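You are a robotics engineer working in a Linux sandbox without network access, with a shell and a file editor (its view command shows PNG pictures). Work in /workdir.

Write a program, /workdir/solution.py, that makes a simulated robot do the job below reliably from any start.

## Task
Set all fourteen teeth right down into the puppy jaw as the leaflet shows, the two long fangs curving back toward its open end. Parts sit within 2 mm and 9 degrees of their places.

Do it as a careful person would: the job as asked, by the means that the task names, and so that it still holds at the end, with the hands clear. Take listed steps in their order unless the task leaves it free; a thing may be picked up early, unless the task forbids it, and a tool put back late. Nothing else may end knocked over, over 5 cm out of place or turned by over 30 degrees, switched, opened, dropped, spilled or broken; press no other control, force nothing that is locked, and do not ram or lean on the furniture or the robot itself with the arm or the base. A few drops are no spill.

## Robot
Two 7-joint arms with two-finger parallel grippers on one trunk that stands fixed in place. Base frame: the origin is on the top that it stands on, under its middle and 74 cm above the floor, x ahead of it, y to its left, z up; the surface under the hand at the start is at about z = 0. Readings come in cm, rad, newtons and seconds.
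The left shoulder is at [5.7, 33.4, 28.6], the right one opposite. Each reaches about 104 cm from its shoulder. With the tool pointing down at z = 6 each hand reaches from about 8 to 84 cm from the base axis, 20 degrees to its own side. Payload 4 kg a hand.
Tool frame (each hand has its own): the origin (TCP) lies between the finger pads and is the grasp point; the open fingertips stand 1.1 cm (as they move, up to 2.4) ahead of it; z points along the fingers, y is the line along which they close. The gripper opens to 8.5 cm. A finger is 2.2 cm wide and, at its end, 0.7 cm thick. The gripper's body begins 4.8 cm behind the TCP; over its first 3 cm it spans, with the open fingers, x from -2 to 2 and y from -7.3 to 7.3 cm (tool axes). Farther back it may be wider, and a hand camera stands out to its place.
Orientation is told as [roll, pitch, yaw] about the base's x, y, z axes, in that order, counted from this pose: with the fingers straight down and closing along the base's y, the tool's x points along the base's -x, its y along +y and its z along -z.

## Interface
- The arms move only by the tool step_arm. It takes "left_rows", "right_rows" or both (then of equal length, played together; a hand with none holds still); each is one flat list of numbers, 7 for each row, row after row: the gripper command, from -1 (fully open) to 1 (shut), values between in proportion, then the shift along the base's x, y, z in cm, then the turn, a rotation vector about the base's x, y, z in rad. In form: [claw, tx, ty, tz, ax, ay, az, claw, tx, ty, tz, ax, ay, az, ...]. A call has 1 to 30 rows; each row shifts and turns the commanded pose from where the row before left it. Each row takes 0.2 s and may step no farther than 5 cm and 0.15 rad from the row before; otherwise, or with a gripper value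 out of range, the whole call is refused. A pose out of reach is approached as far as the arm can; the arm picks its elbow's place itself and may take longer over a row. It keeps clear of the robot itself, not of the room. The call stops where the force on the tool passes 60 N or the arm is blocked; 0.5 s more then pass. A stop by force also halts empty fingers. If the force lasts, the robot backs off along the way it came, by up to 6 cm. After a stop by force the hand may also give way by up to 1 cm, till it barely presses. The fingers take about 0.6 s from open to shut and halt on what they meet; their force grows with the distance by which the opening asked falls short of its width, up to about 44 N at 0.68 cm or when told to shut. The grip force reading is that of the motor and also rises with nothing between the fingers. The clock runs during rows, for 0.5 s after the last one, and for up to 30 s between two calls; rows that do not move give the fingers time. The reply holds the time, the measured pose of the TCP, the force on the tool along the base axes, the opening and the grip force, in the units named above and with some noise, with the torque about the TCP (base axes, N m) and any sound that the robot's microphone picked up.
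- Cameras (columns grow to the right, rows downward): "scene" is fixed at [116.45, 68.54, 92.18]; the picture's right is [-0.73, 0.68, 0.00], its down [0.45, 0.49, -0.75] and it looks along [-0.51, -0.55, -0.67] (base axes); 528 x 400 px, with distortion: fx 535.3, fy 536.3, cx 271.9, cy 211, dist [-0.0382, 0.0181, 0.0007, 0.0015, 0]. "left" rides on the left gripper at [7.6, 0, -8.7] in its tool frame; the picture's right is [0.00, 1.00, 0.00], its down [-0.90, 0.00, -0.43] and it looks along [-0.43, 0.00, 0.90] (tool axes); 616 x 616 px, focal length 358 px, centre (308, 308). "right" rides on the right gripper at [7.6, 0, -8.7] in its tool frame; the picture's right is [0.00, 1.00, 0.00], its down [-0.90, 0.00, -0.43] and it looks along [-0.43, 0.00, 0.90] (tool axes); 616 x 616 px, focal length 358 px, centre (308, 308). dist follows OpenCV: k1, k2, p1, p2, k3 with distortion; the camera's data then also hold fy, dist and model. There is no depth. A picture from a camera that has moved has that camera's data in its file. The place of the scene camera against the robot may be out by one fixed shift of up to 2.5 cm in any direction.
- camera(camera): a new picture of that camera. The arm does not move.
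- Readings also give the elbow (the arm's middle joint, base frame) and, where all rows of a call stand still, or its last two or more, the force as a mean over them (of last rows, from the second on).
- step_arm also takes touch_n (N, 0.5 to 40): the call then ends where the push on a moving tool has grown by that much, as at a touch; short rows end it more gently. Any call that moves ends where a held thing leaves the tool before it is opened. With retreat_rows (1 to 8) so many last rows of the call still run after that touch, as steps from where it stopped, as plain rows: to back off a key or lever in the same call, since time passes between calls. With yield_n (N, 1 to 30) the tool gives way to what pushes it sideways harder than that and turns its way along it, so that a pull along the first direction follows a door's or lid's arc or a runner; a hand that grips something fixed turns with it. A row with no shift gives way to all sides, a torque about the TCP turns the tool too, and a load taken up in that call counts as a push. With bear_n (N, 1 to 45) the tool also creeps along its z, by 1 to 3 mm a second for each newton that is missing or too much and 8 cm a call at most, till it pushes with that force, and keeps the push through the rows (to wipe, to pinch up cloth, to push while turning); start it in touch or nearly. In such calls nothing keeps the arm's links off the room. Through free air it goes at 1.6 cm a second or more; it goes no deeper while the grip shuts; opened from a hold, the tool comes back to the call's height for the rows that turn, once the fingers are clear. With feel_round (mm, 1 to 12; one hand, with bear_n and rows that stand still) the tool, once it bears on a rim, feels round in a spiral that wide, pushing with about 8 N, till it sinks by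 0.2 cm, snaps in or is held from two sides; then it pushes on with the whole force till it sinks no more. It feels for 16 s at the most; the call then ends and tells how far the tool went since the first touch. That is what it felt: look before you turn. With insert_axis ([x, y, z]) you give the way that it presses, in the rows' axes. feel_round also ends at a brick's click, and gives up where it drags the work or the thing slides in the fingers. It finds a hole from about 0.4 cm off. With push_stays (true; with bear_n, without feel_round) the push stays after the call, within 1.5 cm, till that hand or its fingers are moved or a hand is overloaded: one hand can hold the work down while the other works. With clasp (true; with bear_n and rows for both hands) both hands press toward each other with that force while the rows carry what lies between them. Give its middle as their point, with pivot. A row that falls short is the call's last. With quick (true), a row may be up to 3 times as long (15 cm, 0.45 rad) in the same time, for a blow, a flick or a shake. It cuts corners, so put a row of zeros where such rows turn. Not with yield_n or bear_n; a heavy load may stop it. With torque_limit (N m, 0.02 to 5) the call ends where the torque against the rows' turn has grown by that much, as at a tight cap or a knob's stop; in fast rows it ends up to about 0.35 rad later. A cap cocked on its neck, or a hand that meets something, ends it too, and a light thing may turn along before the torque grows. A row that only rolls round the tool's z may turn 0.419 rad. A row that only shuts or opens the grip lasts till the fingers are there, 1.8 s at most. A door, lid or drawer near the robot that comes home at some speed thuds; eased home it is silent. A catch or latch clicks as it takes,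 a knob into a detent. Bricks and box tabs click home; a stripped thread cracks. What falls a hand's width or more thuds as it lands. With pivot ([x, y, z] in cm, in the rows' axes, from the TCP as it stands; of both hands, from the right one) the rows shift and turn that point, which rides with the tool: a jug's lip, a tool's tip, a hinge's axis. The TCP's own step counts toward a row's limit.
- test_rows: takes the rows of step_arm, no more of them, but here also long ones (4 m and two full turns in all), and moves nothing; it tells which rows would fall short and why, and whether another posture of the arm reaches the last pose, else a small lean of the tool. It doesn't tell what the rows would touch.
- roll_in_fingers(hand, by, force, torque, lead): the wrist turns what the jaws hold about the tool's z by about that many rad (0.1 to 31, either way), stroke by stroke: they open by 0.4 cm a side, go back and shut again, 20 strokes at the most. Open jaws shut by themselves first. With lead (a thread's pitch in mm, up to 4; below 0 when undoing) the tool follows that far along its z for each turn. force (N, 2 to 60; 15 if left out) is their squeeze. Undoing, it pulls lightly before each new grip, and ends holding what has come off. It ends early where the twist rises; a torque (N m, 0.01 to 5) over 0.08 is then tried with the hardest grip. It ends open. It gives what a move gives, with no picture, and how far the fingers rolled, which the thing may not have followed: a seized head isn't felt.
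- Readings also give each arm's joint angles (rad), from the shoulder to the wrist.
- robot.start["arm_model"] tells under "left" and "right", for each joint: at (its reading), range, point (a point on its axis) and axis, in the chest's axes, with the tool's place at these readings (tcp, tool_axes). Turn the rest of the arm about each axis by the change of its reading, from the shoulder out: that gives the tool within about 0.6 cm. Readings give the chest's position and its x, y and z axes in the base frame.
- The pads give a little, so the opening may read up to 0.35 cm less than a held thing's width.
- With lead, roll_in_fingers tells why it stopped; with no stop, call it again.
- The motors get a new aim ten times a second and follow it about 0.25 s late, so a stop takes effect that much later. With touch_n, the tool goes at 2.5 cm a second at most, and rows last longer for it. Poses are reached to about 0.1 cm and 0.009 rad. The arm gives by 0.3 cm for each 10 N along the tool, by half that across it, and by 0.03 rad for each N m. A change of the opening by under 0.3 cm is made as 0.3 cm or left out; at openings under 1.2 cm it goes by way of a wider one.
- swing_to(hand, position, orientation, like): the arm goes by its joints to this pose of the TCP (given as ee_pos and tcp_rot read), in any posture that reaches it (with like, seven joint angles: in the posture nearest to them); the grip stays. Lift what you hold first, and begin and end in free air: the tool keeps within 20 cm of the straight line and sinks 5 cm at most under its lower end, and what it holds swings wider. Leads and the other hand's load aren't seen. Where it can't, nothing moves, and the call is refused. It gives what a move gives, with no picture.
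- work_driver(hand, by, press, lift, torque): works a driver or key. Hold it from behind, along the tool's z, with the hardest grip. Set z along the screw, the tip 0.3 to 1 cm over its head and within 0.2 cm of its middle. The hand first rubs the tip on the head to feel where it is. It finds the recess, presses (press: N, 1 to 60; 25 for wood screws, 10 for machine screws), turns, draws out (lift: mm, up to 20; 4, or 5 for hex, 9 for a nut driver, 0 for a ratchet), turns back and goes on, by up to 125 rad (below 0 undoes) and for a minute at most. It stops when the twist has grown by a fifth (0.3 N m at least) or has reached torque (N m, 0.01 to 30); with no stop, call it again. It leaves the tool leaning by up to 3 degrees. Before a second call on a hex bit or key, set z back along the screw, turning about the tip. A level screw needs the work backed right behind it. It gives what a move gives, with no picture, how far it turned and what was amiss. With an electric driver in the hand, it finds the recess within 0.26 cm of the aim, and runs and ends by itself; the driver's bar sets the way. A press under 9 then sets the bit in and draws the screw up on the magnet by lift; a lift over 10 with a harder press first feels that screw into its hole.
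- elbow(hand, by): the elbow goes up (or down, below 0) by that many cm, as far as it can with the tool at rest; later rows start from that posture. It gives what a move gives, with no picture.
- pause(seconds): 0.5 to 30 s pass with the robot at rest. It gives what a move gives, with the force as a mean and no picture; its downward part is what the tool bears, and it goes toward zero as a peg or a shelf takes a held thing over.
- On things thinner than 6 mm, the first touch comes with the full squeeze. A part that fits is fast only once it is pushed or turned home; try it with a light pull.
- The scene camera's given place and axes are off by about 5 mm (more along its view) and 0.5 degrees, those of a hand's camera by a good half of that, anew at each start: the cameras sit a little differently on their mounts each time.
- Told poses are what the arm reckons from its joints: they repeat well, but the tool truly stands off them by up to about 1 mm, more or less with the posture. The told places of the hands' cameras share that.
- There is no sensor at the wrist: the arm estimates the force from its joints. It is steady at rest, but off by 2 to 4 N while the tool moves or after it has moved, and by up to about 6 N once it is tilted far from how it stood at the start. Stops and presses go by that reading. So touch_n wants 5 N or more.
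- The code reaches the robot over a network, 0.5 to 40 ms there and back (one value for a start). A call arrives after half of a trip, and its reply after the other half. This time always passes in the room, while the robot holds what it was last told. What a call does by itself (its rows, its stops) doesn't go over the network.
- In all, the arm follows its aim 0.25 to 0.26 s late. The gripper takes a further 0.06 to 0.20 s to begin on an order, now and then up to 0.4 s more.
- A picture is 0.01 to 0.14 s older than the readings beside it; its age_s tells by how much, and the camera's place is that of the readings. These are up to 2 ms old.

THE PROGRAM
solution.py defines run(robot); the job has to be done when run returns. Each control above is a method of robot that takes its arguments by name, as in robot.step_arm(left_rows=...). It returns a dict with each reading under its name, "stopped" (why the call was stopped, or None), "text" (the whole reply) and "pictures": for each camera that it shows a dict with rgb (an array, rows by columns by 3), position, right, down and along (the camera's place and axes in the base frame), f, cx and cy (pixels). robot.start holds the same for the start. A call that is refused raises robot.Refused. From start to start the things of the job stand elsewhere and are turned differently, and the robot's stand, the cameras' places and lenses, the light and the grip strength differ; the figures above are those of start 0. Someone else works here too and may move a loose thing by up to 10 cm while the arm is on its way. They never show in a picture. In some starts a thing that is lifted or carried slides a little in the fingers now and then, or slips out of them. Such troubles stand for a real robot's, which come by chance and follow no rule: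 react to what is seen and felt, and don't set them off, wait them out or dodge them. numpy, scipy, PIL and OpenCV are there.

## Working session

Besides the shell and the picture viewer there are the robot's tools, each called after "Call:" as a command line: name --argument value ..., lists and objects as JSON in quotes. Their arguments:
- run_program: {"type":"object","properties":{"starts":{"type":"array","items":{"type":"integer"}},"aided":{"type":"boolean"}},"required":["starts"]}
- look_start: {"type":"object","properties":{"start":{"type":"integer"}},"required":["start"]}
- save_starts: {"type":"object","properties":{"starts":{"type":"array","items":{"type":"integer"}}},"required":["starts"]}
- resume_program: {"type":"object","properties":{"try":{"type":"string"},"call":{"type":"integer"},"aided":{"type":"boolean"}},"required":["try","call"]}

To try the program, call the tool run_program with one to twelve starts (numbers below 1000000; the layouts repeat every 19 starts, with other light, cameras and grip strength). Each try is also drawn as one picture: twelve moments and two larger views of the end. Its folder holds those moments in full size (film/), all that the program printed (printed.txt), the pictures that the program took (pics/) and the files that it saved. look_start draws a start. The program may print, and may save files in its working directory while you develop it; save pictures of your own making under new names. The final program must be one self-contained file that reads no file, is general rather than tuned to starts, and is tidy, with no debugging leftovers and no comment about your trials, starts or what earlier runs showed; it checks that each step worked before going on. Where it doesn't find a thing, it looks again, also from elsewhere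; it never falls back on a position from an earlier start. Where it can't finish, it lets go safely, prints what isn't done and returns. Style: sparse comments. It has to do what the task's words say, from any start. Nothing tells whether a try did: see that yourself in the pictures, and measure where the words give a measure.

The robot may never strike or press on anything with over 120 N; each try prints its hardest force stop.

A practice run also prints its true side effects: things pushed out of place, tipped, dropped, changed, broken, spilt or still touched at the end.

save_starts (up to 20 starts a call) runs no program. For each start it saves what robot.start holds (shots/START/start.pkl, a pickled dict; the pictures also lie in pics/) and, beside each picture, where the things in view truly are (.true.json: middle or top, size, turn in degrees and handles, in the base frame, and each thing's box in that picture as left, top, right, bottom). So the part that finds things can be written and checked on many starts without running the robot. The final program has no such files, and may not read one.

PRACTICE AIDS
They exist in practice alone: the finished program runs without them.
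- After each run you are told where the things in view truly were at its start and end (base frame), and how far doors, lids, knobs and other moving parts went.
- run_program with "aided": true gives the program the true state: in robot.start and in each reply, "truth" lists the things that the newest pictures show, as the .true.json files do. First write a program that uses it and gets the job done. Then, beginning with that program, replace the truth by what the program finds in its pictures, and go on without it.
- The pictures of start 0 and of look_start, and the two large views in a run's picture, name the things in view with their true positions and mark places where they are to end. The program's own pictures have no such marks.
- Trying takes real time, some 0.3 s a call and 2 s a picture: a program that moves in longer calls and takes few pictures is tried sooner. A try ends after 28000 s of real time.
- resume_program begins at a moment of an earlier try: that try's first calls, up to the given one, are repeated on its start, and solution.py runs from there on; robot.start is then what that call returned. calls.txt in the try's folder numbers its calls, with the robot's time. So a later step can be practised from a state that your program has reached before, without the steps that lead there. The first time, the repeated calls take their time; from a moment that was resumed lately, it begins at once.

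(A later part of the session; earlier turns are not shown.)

View /workdir/runs/023_start1009/film.png

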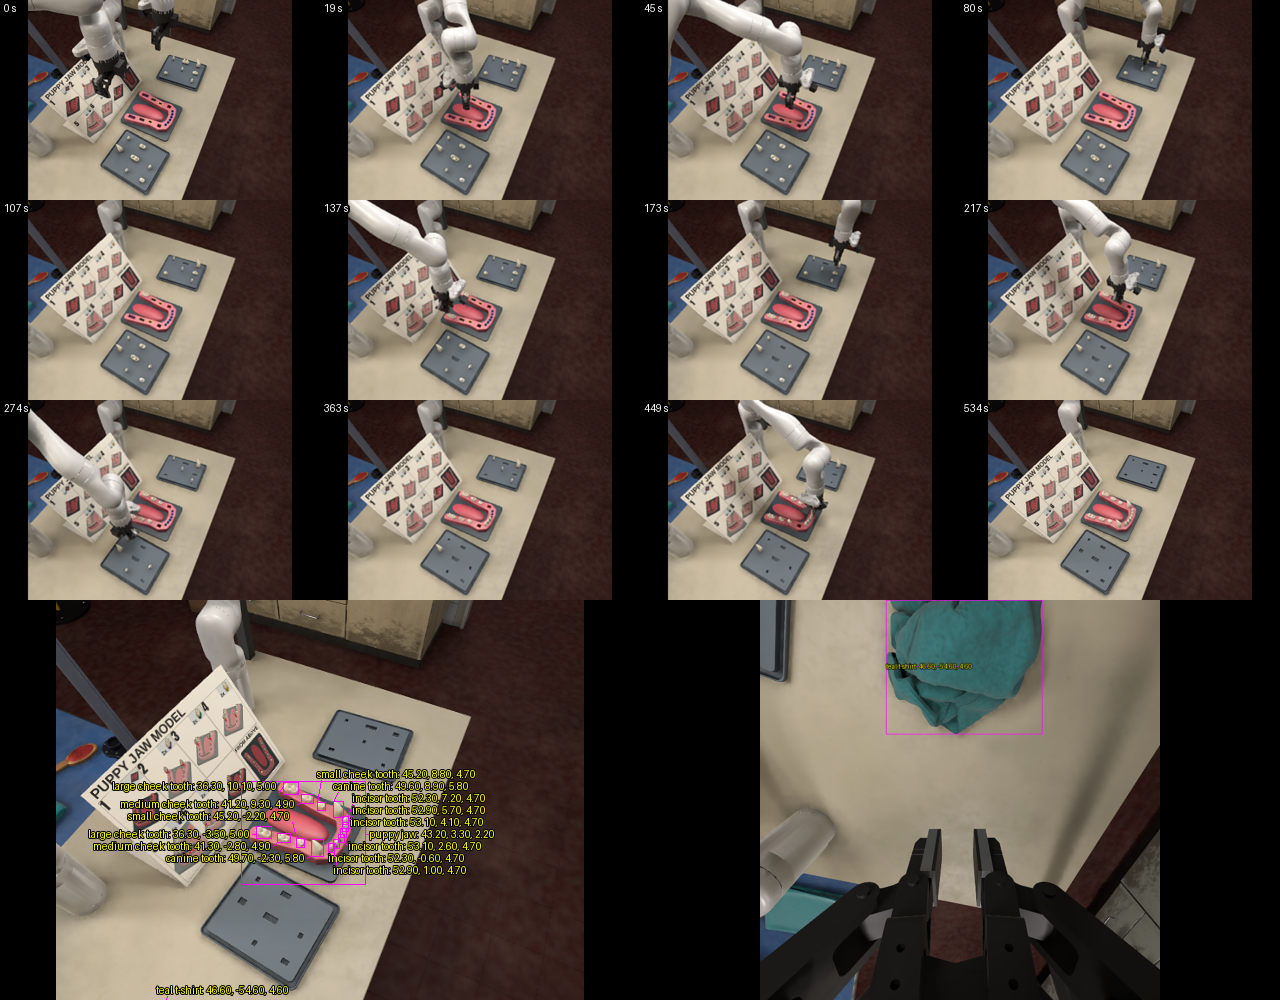

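Call:
run_program --starts '[1010,1011,1012,1013,1014,1015,1016,1017,1018]'

```text
start 1010: the program ran to its end; ended at 560 s after 374 calls; force stops 0; side effects: none; picture: runs/024_start1010/film.png
truly, at the start (base frame, cm): puppy jaw middle [51.5, -5.1, 2.2], turned 77.0 degrees; incisor tooth middle [44.3, -36.5, 2.6], turned 84.0 degrees; incisor tooth middle [38.1, -23.7, 2.6], turned 84.0 degrees; incisor tooth middle [52.4, -31.3, 2.6], turned 84.0 degrees; canine tooth middle [37.3, -29.7, 4.1], turned 84.0 degrees; small cheek tooth middle [51.7, -37.3, 2.6], turned 84.0 degrees; medium cheek tooth middle [45.6, -24.5, 2.8], turned 84.0 degrees; large cheek tooth middle [44.9, -30.5, 2.9], turned 84.0 degrees; incisor tooth middle [54.9, 14.0, 2.6], turned 86.0 degrees; incisor tooth middle [47.9, 20.6, 2.6], turned 86.0 degrees; incisor tooth middle [40.9, 27.1, 2.6], turned 86.0 degrees; canine tooth middle [55.7, 26.0, 4.1], turned 86.0 degrees; small cheek tooth middle [40.0, 15.2, 2.6], turned 86.0 degrees; medium cheek tooth middle [55.4, 20.0, 2.8], turned 86.0 degrees; large cheek tooth middle [48.4, 26.6, 2.9], turned 86.0 degrees; puppy jaw parts tray middle [44.9, -30.5, 0.8], turned 84.0 degrees
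truly, at the end (base frame, cm): puppy jaw middle [51.5, -5.1, 2.2], turned 77.0 degrees; incisor tooth middle [61.0, -8.1, 4.7], turned 77.0 degrees; incisor tooth middle [59.5, -11.0, 4.7], turned 77.0 degrees; incisor tooth middle [60.4, -9.5, 4.7], turned 77.0 degrees; canine tooth middle [56.6, -12.0, 5.8], turned 77.0 degrees; small cheek tooth middle [52.2, -11.0, 4.7], turned 77.0 degrees; medium cheek tooth middle [48.2, -10.6, 4.9], turned 77.0 degrees; large cheek tooth middle [43.3, -10.2, 5.0], turned 77.0 degrees; incisor tooth middle [61.4, -6.6, 4.7], turned 77.0 degrees; incisor tooth middle [61.4, -5.0, 4.7], turned 77.0 degrees; incisor tooth middle [61.2, -3.3, 4.7], turned 78.0 degrees; canine tooth middle [59.1, -1.1, 5.8], turned 77.0 degrees; small cheek tooth middle [54.7, -0.2, 4.7], turned 76.0 degrees; medium cheek tooth middle [51.0, 1.3, 4.9], turned 77.0 degrees; large cheek tooth middle [46.4, 3.0, 5.0], turned 78.0 degrees; teal t-shirt middle [46.6, -64.6, 4.6], its own corners (two of the hem, then the upper outer ends) [[50.9, -54.8, 0.2], [49.0, -58.0, 0.1], [42.6, -55.0, 3.0], [44.1, -55.0, 0.4]], the middle of its top edge [44.5, -70.5, 7.9], 13% lying open

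start 1011: the program ran to its end; ended at 552 s after 372 calls; force stops 0; side effects: none; picture: runs/024_start1011/film.png
truly, at the start (base frame, cm): puppy jaw middle [47.2, 5.7, 2.2], turned 94.0 degrees; incisor tooth middle [45.4, -26.9, 2.6], turned 87.0 degrees; incisor tooth middle [38.5, -14.5, 2.6], turned 87.0 degrees; incisor tooth middle [53.2, -21.2, 2.6], turned 87.0 degrees; canine tooth middle [38.0, -20.5, 4.1], turned 87.0 degrees; small cheek tooth middle [52.9, -27.2, 2.6], turned 87.0 degrees; medium cheek tooth middle [45.9, -14.9, 2.8], turned 87.0 degrees; large cheek tooth middle [45.7, -20.9, 2.9], turned 87.0 degrees; incisor tooth middle [56.5, 27.5, 2.6], turned 94.0 degrees; incisor tooth middle [48.6, 33.0, 2.6], turned 94.0 degrees; incisor tooth middle [40.7, 38.4, 2.6], turned 94.0 degrees; canine tooth middle [55.5, 39.4, 4.1], turned 94.0 degrees; small cheek tooth middle [41.5, 26.5, 2.6], turned 94.0 degrees; medium cheek tooth middle [56.1, 33.5, 2.8], turned 94.0 degrees; large cheek tooth middle [48.2, 38.9, 2.9], turned 94.0 degrees; puppy jaw parts tray middle [48.6, 33.0, 0.8], turned 94.0 degrees
truly, at the end (base frame, cm): puppy jaw middle [47.2, 5.7, 2.2], turned 94.0 degrees; incisor tooth middle [56.0, 10.3, 4.7], turned 94.0 degrees; incisor tooth middle [56.6, 2.5, 4.7], turned 94.0 degrees; incisor tooth middle [57.0, 4.1, 4.7], turned 94.0 degrees; canine tooth middle [54.1, 0.6, 5.8], turned 94.0 degrees; small cheek tooth middle [49.6, 0.3, 4.7], turned 94.0 degrees; medium cheek tooth middle [45.7, -0.5, 4.9], turned 95.0 degrees; large cheek tooth middle [40.9, -1.6, 5.0], turned 94.0 degrees; incisor tooth middle [57.2, 5.7, 4.7], turned 94.0 degrees; incisor tooth middle [57.1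, 7.2, 4.7], turned 94.0 degrees; incisor tooth middle [56.7, 8.8, 4.7], turned 94.0 degrees; canine tooth middle [53.2, 11.8, 5.8], turned 94.0 degrees; small cheek tooth middle [48.8, 11.3, 4.7], turned 94.0 degrees; medium cheek tooth middle [44.7, 11.6, 4.9], turned 94.0 degrees; large cheek tooth middle [39.8, 12.0, 5.0], turned 94.0 degrees; teal t-shirt middle [46.6, -54.6, 4.6], its own corners (two of the hem, then the upper outer ends) [[50.9, -44.8, 0.2], [49.0, -48.0, 0.1], [42.6, -45.0, 3.0], [44.1, -45.0, 0.4]], the middle of its top edge [44.5, -60.5, 7.9], 13% lying open

start 1012: the program ran to its end; ended at 556 s after 375 calls; force stops 0; side effects: none; picture: runs/024_start1012/film.png
truly, at the start (base frame, cm): puppy jaw middle [60.7, 27.1, 2.2], turned 46.0 degrees; incisor tooth middle [37.8, 5.1, 2.6], turned 35.0 degrees; incisor tooth middle [43.2, 18.1, 2.6], turned 35.0 degrees; incisor tooth middle [47.0, 2.4, 2.6], turned 35.0 degrees; canine tooth middle [38.2, 14.8, 4.1], turned 35.0 degrees; small cheek tooth middle [42.1, -1.1, 2.6], turned 35.0 degrees; medium cheek tooth middle [47.5, 12.0, 2.8], turned 35.0 degrees; large cheek tooth middle [42.7, 8.5, 2.9], turned 35.0 degrees; incisor tooth middle [77.7, 32.8, 2.6], turned 42.0 degrees; incisor tooth middle [77.1, 42.4, 2.6], turned 42.0 degrees; incisor tooth middle [76.6, 52.0, 2.6], turned 42.0 degrees; canine tooth middle [86.5, 41.0, 4.1], turned 42.0 degrees; small cheek tooth middle [67.7, 44.0, 2.6], turned 42.0 degrees; medium cheek tooth middle [82.2, 36.8, 2.8], turned 42.0 degrees; large cheek tooth middle [81.6, 46.4, 2.9], turned 42.0 degrees; puppy jaw parts tray middle [42.7, 8.5, 0.8], turned 35.0 degrees
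truly, at the end (base frame, cm): puppy jaw middle [60.7, 27.1, 2.2], turned 46.0 degrees; incisor tooth middle [67.3, 19.7, 4.7], turned 46.0 degrees; incisor tooth middle [64.6, 18.0, 4.7], turned 46.0 degrees; incisor tooth middle [66.0, 18.7, 4.7], turned 46.0 degrees; canine tooth middle [61.5, 18.6, 5.8], turned 46.0 degrees; small cheek tooth middle [58.3, 21.7, 4.7], turned 46.0 degrees; medium cheek tooth middle [55.0, 24.2, 4.9], turned 45.0 degrees; large cheek tooth middle [51.1, 27.0, 5.0], turned 45.0 degrees; incisor tooth middle [68.4, 20.7, 4.7], turned 46.0 degrees; incisor tooth middle [69.3, 22.0, 4.7], turned 46.0 degrees; incisor tooth middle [70.0, 23.6, 4.7], turned -134.0 degrees; canine tooth middle [69.2, 26.7, 5.8], turned 46.0 degrees; small cheek tooth middle [66.0, 29.7, 4.7], turned 46.0 degrees; medium cheek tooth middle [63.6, 32.9, 4.9], turned 46.0 degrees; large cheek tooth middle [60.5, 36.7, 5.0], turned 46.0 degrees; puppy jaw leaflet middle [38.6, 49.5, 13.3], turned 40.0 degrees

start 1013: the program ran to its end; ended at 568 s after 406 calls; force stops 0; side effects: none; picture: runs/024_start1013/film.png
truly, at the start (base frame, cm): puppy jaw middle [38.8, 4.2, 2.2], turned -24.0 degrees; incisor tooth middle [62.3, -18.4, 2.6], turned 140.0 degrees; incisor tooth middle [48.2, -16.4, 2.6], turned 140.0 degrees; incisor tooth middle [62.5, -8.8, 2.6], turned 140.0 degrees; canine tooth middle [52.7, -20.4, 4.1], turned 140.0 degrees; small cheek tooth middle [67.1, -12.6, 2.6], turned 140.0 degrees; medium cheek tooth middle [53.1, -10.7, 2.8], turned 140.0 degrees; large cheek tooth middle [57.7, -14.5, 2.9], turned 140.0 degrees; incisor tooth middle [30.3, 23.9, 2.6], turned 135.0 degrees; incisor tooth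 middle [20.8, 22.8, 2.6], turned 135.0 degrees; incisor tooth middle [11.2, 21.6, 2.6], turned 135.0 degrees; canine tooth middle [21.7, 32.2, 4.1], turned 135.0 degrees; small cheek tooth middle [19.8, 13.2, 2.6], turned 135.0 degrees; medium cheek tooth middle [26.1, 28.1, 2.8], turned 135.0 degrees; large cheek tooth middle [16.5, 27.0, 2.9], turned 135.0 degrees; puppy jaw leaflet middle [25.6, -23.8, 13.3], turned 138.0 degrees
truly, at the end (base frame, cm): puppy jaw middle [38.8, 4.2, 2.2], turned -24.0 degrees; incisor tooth middle [35.5, -5.2, 4.7], turned 156.0 degrees; incisor tooth middle [38.7, -5.6, 4.7], turned 156.0 degrees; incisor tooth middle [37.0, -5.5, 4.7], turned 156.0 degrees; canine tooth middle [41.3, -3.9, 5.8], turned -23.0 degrees; small cheek tooth middle [43.0, 0.2, 4.7], turned 157.0 degrees; medium cheek tooth middle [45.2, 3.6, 4.9], turned 157.0 degrees; large cheek tooth middle [47.7, 7.8, 5.0], turned 156.0 degrees; incisor tooth middle [34.1, -4.6, 4.7], turned 156.0 degrees; incisor tooth middle [32.8, -3.7, 4.7], turned 156.0 degrees; incisor tooth middle [31.5, -2.5, 4.7], turned 156.0 degrees; canine tooth middle [31.1, 0.6, 5.8], turned -24.0 degrees; small cheek tooth middle [32.9, 4.6, 4.7], turned 157.0 degrees; medium cheek tooth middle [34.0, 8.5, 4.9], turned 156.0 degrees; large cheek tooth middle [35.3, 13.3, 5.0], turned 156.0 degrees

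start 1014: the program ran to its end; ended at 558 s after 370 calls; force stops 0; side effects: none; picture: runs/024_start1014/film.png
truly, at the start (base frame, cm): puppy jaw middle [50.9, 7.5, 2.2], turned 99.0 degrees; incisor tooth middle [50.3, -25.7, 2.6], turned 92.0 degrees; incisor tooth middle [42.3, -14.1, 2.6], turned 92.0 degrees; incisor tooth middle [57.6, -19.4, 2.6], turned 92.0 degrees; canine tooth middle [42.4, -20.1, 4.1], turned 92.0 degrees; small cheek tooth middle [57.8, -25.4, 2.6], turned 92.0 degrees; medium cheek tooth middle [49.8, -13.7, 2.8], turned 92.0 degrees; large cheek tooth middle [50.1, -19.7, 2.9], turned 92.0 degrees; incisor tooth middle [53.2, 29.3, 2.6], turned 95.0 degrees; incisor tooth middle [45.2, 34.6, 2.6], turned 95.0 degrees; incisor tooth middle [37.2, 39.9, 2.6], turned 95.0 degrees; canine tooth middle [52.0, 41.2, 4.1], turned 95.0 degrees; small cheek tooth middle [38.3, 28.0, 2.6], turned 95.0 degrees; medium cheek tooth middle [52.7, 35.3, 2.8], turned 95.0 degrees; large cheek tooth middle [44.7, 40.6, 2.9], turned 95.0 degrees; puppy jaw parts tray middle [50.1, -19.7, 0.8], turned 92.0 degrees
truly, at the end (base frame, cm): puppy jaw middle [50.9, 7.5, 2.2], turned 99.0 degrees; incisor tooth middle [59.3, 12.8, 4.7], turned 99.0 degrees; incisor tooth middle [60.5, 5.1, 4.7], turned 99.0 degrees; incisor tooth middle [60.1, 11.3, 4.7], turned 99.0 degrees; canine tooth middle [58.1, 2.9, 5.8], turned 99.0 degrees; small cheek tooth middle [53.7, 2.4, 4.7], turned 99.0 degrees; medium cheek tooth middle [49.8, 1.2, 4.9], turned 99.0 degrees; large cheek tooth middle [45.1, -0.3, 5.0], turned 99.0 degrees; incisor tooth middle [60.8, 6.6, 4.7], turned 99.0 degrees; incisor tooth middle [60.8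, 8.2, 4.7], turned 98.0 degrees; incisor tooth middle [60.6, 9.8, 4.7], turned 99.0 degrees; canine tooth middle [56.3, 14.0, 5.8], turned 100.0 degrees; small cheek tooth middle [52.0, 13.2, 4.7], turned 99.0 degrees; medium cheek tooth middle [47.9, 13.2, 4.9], turned 98.0 degrees; large cheek tooth middle [43.0, 13.2, 5.0], turned 99.0 degrees; teal t-shirt middle [46.6, -54.6, 4.6], its own corners (two of the hem, then the upper outer ends) [[50.9, -44.8, 0.2], [49.0, -48.0, 0.1], [42.6, -45.0, 3.0], [44.1, -45.0, 0.4]], the middle of its top edge [44.5, -60.5, 7.9], 13% lying open

start 1015: the program ran to its end; ended at 563 s after 378 calls; force stops 0; side effects: none; picture: runs/024_start1015/film.png
truly, at the start (base frame, cm): puppy jaw middle [48.0, 3.9, 2.2], turned 93.0 degrees; incisor tooth middle [45.1, -26.8, 2.6], turned 95.0 degrees; incisor tooth middle [36.6, -15.4, 2.6], turned 95.0 degrees; incisor tooth middle [52.1, -20.2, 2.6], turned 95.0 degrees; canine tooth middle [36.9, -21.4, 4.1], turned 95.0 degrees; small cheek tooth middle [52.6, -26.1, 2.6], turned 95.0 degrees; medium cheek tooth middle [44.1, -14.8, 2.8], turned 95.0 degrees; large cheek tooth middle [44.6, -20.8, 2.9], turned 95.0 degrees; incisor tooth middle [57.9, 26.0, 2.6], turned 94.0 degrees; incisor tooth middle [50.0, 31.4, 2.6], turned 94.0 degrees; incisor tooth middle [42.1, 36.8, 2.6], turned 94.0 degrees; canine tooth middle [56.8, 38.0, 4.1], turned 94.0 degrees; small cheek tooth middle [43.0, 24.9, 2.6], turned 94.0 degrees; medium cheek tooth middle [57.5, 32.0, 2.8], turned 94.0 degrees; large cheek tooth middle [49.5, 37.4, 2.9], turned 94.0 degrees; puppy jaw parts tray middle [44.6, -20.8, 0.8], turned 95.0 degrees
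truly, at the end (base frame, cm): puppy jaw middle [48.0, 3.9, 2.2], turned 93.0 degrees; incisor tooth middle [56.9, 8.3, 4.7], turned 93.0 degrees; incisor tooth middle [57.4, 0.6, 4.7], turned 93.0 degrees; incisor tooth middle [57.8, 2.2, 4.7], turned 93.0 degrees; canine tooth middle [54.7, -1.3, 5.8], turned 93.0 degrees; small cheek tooth middle [50.4, -1.5, 4.7], turned 93.0 degrees; medium cheek tooth middle [46.4, -2.3, 4.9], turned 93.0 degrees; large cheek tooth middle [41.6, -3.3, 5.0], turned 93.0 degrees; incisor tooth middle [57.9, 3.8, 4.7], turned 93.0 degrees; incisor tooth middle [57.8, 5.3, 4.7], turned 94.0 degrees; incisor tooth middle [57.5, 6.8, 4.7], turned 94.0 degrees; canine tooth middle [54.1, 9.8, 5.8], turned 93.0 degrees; small cheek tooth middle [49.7, 9.5, 4.7], turned 93.0 degrees; medium cheek tooth middle [45.7, 9.8, 4.9], turned 93.0 degrees; large cheek tooth middle [40.7, 10.3, 5.0], turned 93.0 degrees; teal t-shirt middle [46.6, -54.6, 4.6], its own corners (two of the hem, then the upper outer ends) [[50.9, -44.8, 0.2], [49.0, -48.0, 0.1], [42.6, -45.0, 3.0], [44.1, -45.0, 0.4]], the middle of its top edge [44.5, -60.5, 7.9], 13% lying open

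start 1016: the program ran to its end; ended at 565 s after 373 calls; force stops 0; side effects: none; picture: runs/024_start1016/film.png
truly, at the start (base frame, cm): puppy jaw middle [50.5, -2.9, 2.2], turned 89.0 degrees; incisor tooth middle [46.1, -35.8, 2.6], turned 101.0 degrees; incisor tooth middle [36.5, -25.4, 2.6], turned 101.0 degrees; incisor tooth middle [52.4, -28.5, 2.6], turned 101.0 degrees; canine tooth middle [37.5, -31.3, 4.1], turned 101.0 degrees; small cheek tooth middle [53.5, -34.4, 2.6], turned 101.0 degrees; medium cheek tooth middle [43.9, -24.0, 2.8], turned 101.0 degrees; large cheek tooth middle [45.0, -29.9, 2.9], turned 101.0 degrees; incisor tooth middle [55.1, 19.2, 2.6], turned 84.0 degrees; incisor tooth middle [48.3, 26.0, 2.6], turned 84.0 degrees; incisor tooth middle [41.5, 32.8, 2.6], turned 84.0 degrees; canine tooth middle [56.2, 31.2, 4.1], turned 84.0 degrees; small cheek tooth middle [40.2, 20.9, 2.6], turned 84.0 degrees; medium cheek tooth middle [55.7, 25.2, 2.8], turned 84.0 degrees; large cheek tooth middle [48.9, 32.0, 2.9], turned 84.0 degrees; puppy jaw parts tray middle [48.3, 26.0, 0.8], turned 84.0 degrees
truly, at the end (base frame, cm): puppy jaw middle [50.5, -2.9, 2.2], turned 89.0 degrees; incisor tooth middle [60.1, -5.4, 4.7], turned 90.0 degrees; incisor tooth middle [60.4, -3.9, 4.7], turned 90.0 degrees; incisor tooth middle [60.5, -2.2, 4.7], turned 89.0 degrees; canine tooth middle [56.9, -8.6, 5.8], turned 89.0 degrees; small cheek tooth middle [52.5, -8.4, 4.7], turned 89.0 degrees; medium cheek tooth middle [48.5, -9.0, 4.9], turned 89.0 degrees; large cheek tooth middle [43.6, -9.6, 5.0], turned 89.0 degrees; incisor tooth middle [59.7, 0.8, 4.7], turned 89.0 degrees; incisor tooth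 middle [60.2, -0.7, 4.7], turned 89.0 degrees; incisor tooth middle [59.6, -7.0, 4.7], turned 89.0 degrees; canine tooth middle [57.1, 2.6, 5.8], turned 89.0 degrees; small cheek tooth middle [52.6, 2.5, 4.7], turned 89.0 degrees; medium cheek tooth middle [48.6, 3.2, 4.9], turned 89.0 degrees; large cheek tooth middle [43.8, 3.9, 5.0], turned 88.0 degrees; teal t-shirt middle [46.6, -64.6, 4.6], its own corners (two of the hem, then the upper outer ends) [[50.9, -54.8, 0.2], [49.0, -58.0, 0.1], [42.6, -55.0, 3.0], [44.1, -55.0, 0.4]], the middle of its top edge [44.5, -70.5, 7.9], 13% lying open

start 1017: the program ran to its end; ended at 587 s after 383 calls; force stops 0; side effects: none; picture: runs/024_start1017/film.png
truly, at the start (base frame, cm): puppy jaw middle [53.4, -5.7, 2.2], turned 99.0 degrees; incisor tooth middle [51.0, -36.5, 2.6], turned 93.0 degrees; incisor tooth middle [42.9, -25.0, 2.6], turned 93.0 degrees; incisor tooth middle [58.2, -30.1, 2.6], turned 93.0 degrees; canine tooth middle [43.0, -31.0, 4.1], turned 93.0 degrees; small cheek tooth middle [58.5, -36.1, 2.6], turned 93.0 degrees; medium cheek tooth middle [50.4, -24.6, 2.8], turned 93.0 degrees; large cheek tooth middle [50.7, -30.5, 2.9], turned 93.0 degrees; incisor tooth middle [55.9, 17.4, 2.6], turned 91.0 degrees; incisor tooth middle [48.2, 23.2, 2.6], turned 91.0 degrees; incisor tooth middle [40.6, 29.0, 2.6], turned 91.0 degrees; canine tooth middle [55.4, 29.4, 4.1], turned 91.0 degrees; small cheek tooth middle [40.9, 17.0, 2.6], turned 91.0 degrees; medium cheek tooth middle [55.7, 23.4, 2.8], turned 91.0 degrees; large cheek tooth middle [48.1, 29.2, 2.9], turned 91.0 degrees; puppy jaw parts tray middle [50.7, -30.5, 0.8], turned 93.0 degrees
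truly, at the end (base frame, cm): puppy jaw middle [53.4, -5.7, 2.2], turned 99.0 degrees; incisor tooth middle [63.4, -4.9, 4.7], turned 99.0 degrees; incisor tooth middle [63.0, -8.1, 4.7], turned 99.0 degrees; incisor tooth middle [63.3, -6.5, 4.7], turned 99.0 degrees; canine tooth middle [60.7, -10.2, 5.8], turned 99.0 degrees; small cheek tooth middle [56.3, -10.8, 4.7], turned 99.0 degrees; medium cheek tooth middle [52.4, -12.0, 4.9], turned 99.0 degrees; large cheek tooth middle [47.7, -13.4, 5.0], turned 99.0 degrees; incisor tooth middle [63.1, -3.3, 4.7], turned 99.0 degrees; incisor tooth middle [62.6, -1.9, 4.7], turned 99.0 degrees; incisor tooth middle [61.9, -0.5, 4.7], turned 99.0 degrees; canine tooth middle [59.0, 0.9, 5.8], turned 99.0 degrees; small cheek tooth middle [54.6, 0.0, 4.7], turned 99.0 degrees; medium cheek tooth middle [50.5, 0.1, 4.9], turned 99.0 degrees; large cheek tooth middle [45.5, 0.0, 5.0], turned 98.0 degrees; teal t-shirt middle [46.6, -64.6, 4.6], its own corners (two of the hem, then the upper outer ends) [[50.9, -54.8, 0.2], [49.0, -58.0, 0.1], [42.6, -55.0, 3.0], [44.1, -55.0, 0.4]], the middle of its top edge [44.5, -70.5, 7.9], 13% lying open

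start 1018: the program ran to its end; ended at 545 s after 370 calls; force stops 0; side effects: none; picture: runs/024_start1018/film.png
truly, at the start (base frame, cm): puppy jaw middle [53.9, 6.2, 2.2], turned -84.0 degrees; incisor tooth middle [48.8, -23.7, 2.6], turned 95.0 degrees; incisor tooth middle [40.2, -12.5, 2.6], turned 95.0 degrees; incisor tooth middle [55.7, -17.0, 2.6], turned 95.0 degrees; canine tooth middle [40.6, -18.5, 4.1], turned 95.0 degrees; small cheek tooth middle [56.3, -23.0, 2.6], turned 95.0 degrees; medium cheek tooth middle [47.7, -11.8, 2.8], turned 95.0 degrees; large cheek tooth middle [48.3, -17.7, 2.9], turned 95.0 degrees; incisor tooth middle [57.4, 30.4, 2.6], turned 109.0 degrees; incisor tooth middle [48.4, 33.7, 2.6], turned 109.0 degrees; incisor tooth middle [39.3, 37.0, 2.6], turned 109.0 degrees; canine tooth middle [53.4, 41.7, 4.1], turned 109.0 degrees; small cheek tooth middle [43.2, 25.6, 2.6], turned 109.0 degrees; medium cheek tooth middle [55.5, 36.1, 2.8], turned 109.0 degrees; large cheek tooth middle [46.4, 39.4, 2.9], turned 109.0 degrees; puppy jaw parts tray middle [48.3, -17.7, 0.8], turned 95.0 degrees
truly, at the end (base frame, cm): puppy jaw middle [53.9, 6.2, 2.2], turned -84.0 degrees; incisor tooth middle [44.2, 4.5, 4.7], turned 96.0 degrees; incisor tooth middle [45.2, 1.5, 4.7], turned 95.0 degrees; incisor tooth middle [44.6, 3.0, 4.7], turned 96.0 degrees; canine tooth middle [48.1, 0.0, 5.8], turned -85.0 degrees; small cheek tooth middle [52.5, 0.5, 4.7], turned 96.0 degrees; medium cheek tooth middle [56.5, 0.3, 4.9], turned 96.0 degrees; large cheek tooth middle [61.5, 0.1, 5.0], turned 96.0 degrees; incisor tooth middle [44.0, 6.0, 4.7], turned 95.0 degrees; incisor tooth middle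 [44.1, 7.6, 4.7], turned 96.0 degrees; incisor tooth middle [44.5, 9.2, 4.7], turned 95.0 degrees; canine tooth middle [47.0, 11.2, 5.8], turned -84.0 degrees; small cheek tooth middle [51.4, 11.5, 4.7], turned 95.0 degrees; medium cheek tooth middle [55.4, 12.4, 4.9], turned 95.0 degrees; large cheek tooth middle [60.2, 13.7, 5.0], turned 95.0 degrees; teal t-shirt middle [46.6, -54.6, 4.6], its own corners (two of the hem, then the upper outer ends) [[50.9, -44.8, 0.2], [49.0, -48.0, 0.1], [42.6, -45.0, 3.0], [44.1, -45.0, 0.4]], the middle of its top edge [44.5, -60.5, 7.9], 13% lying open
```

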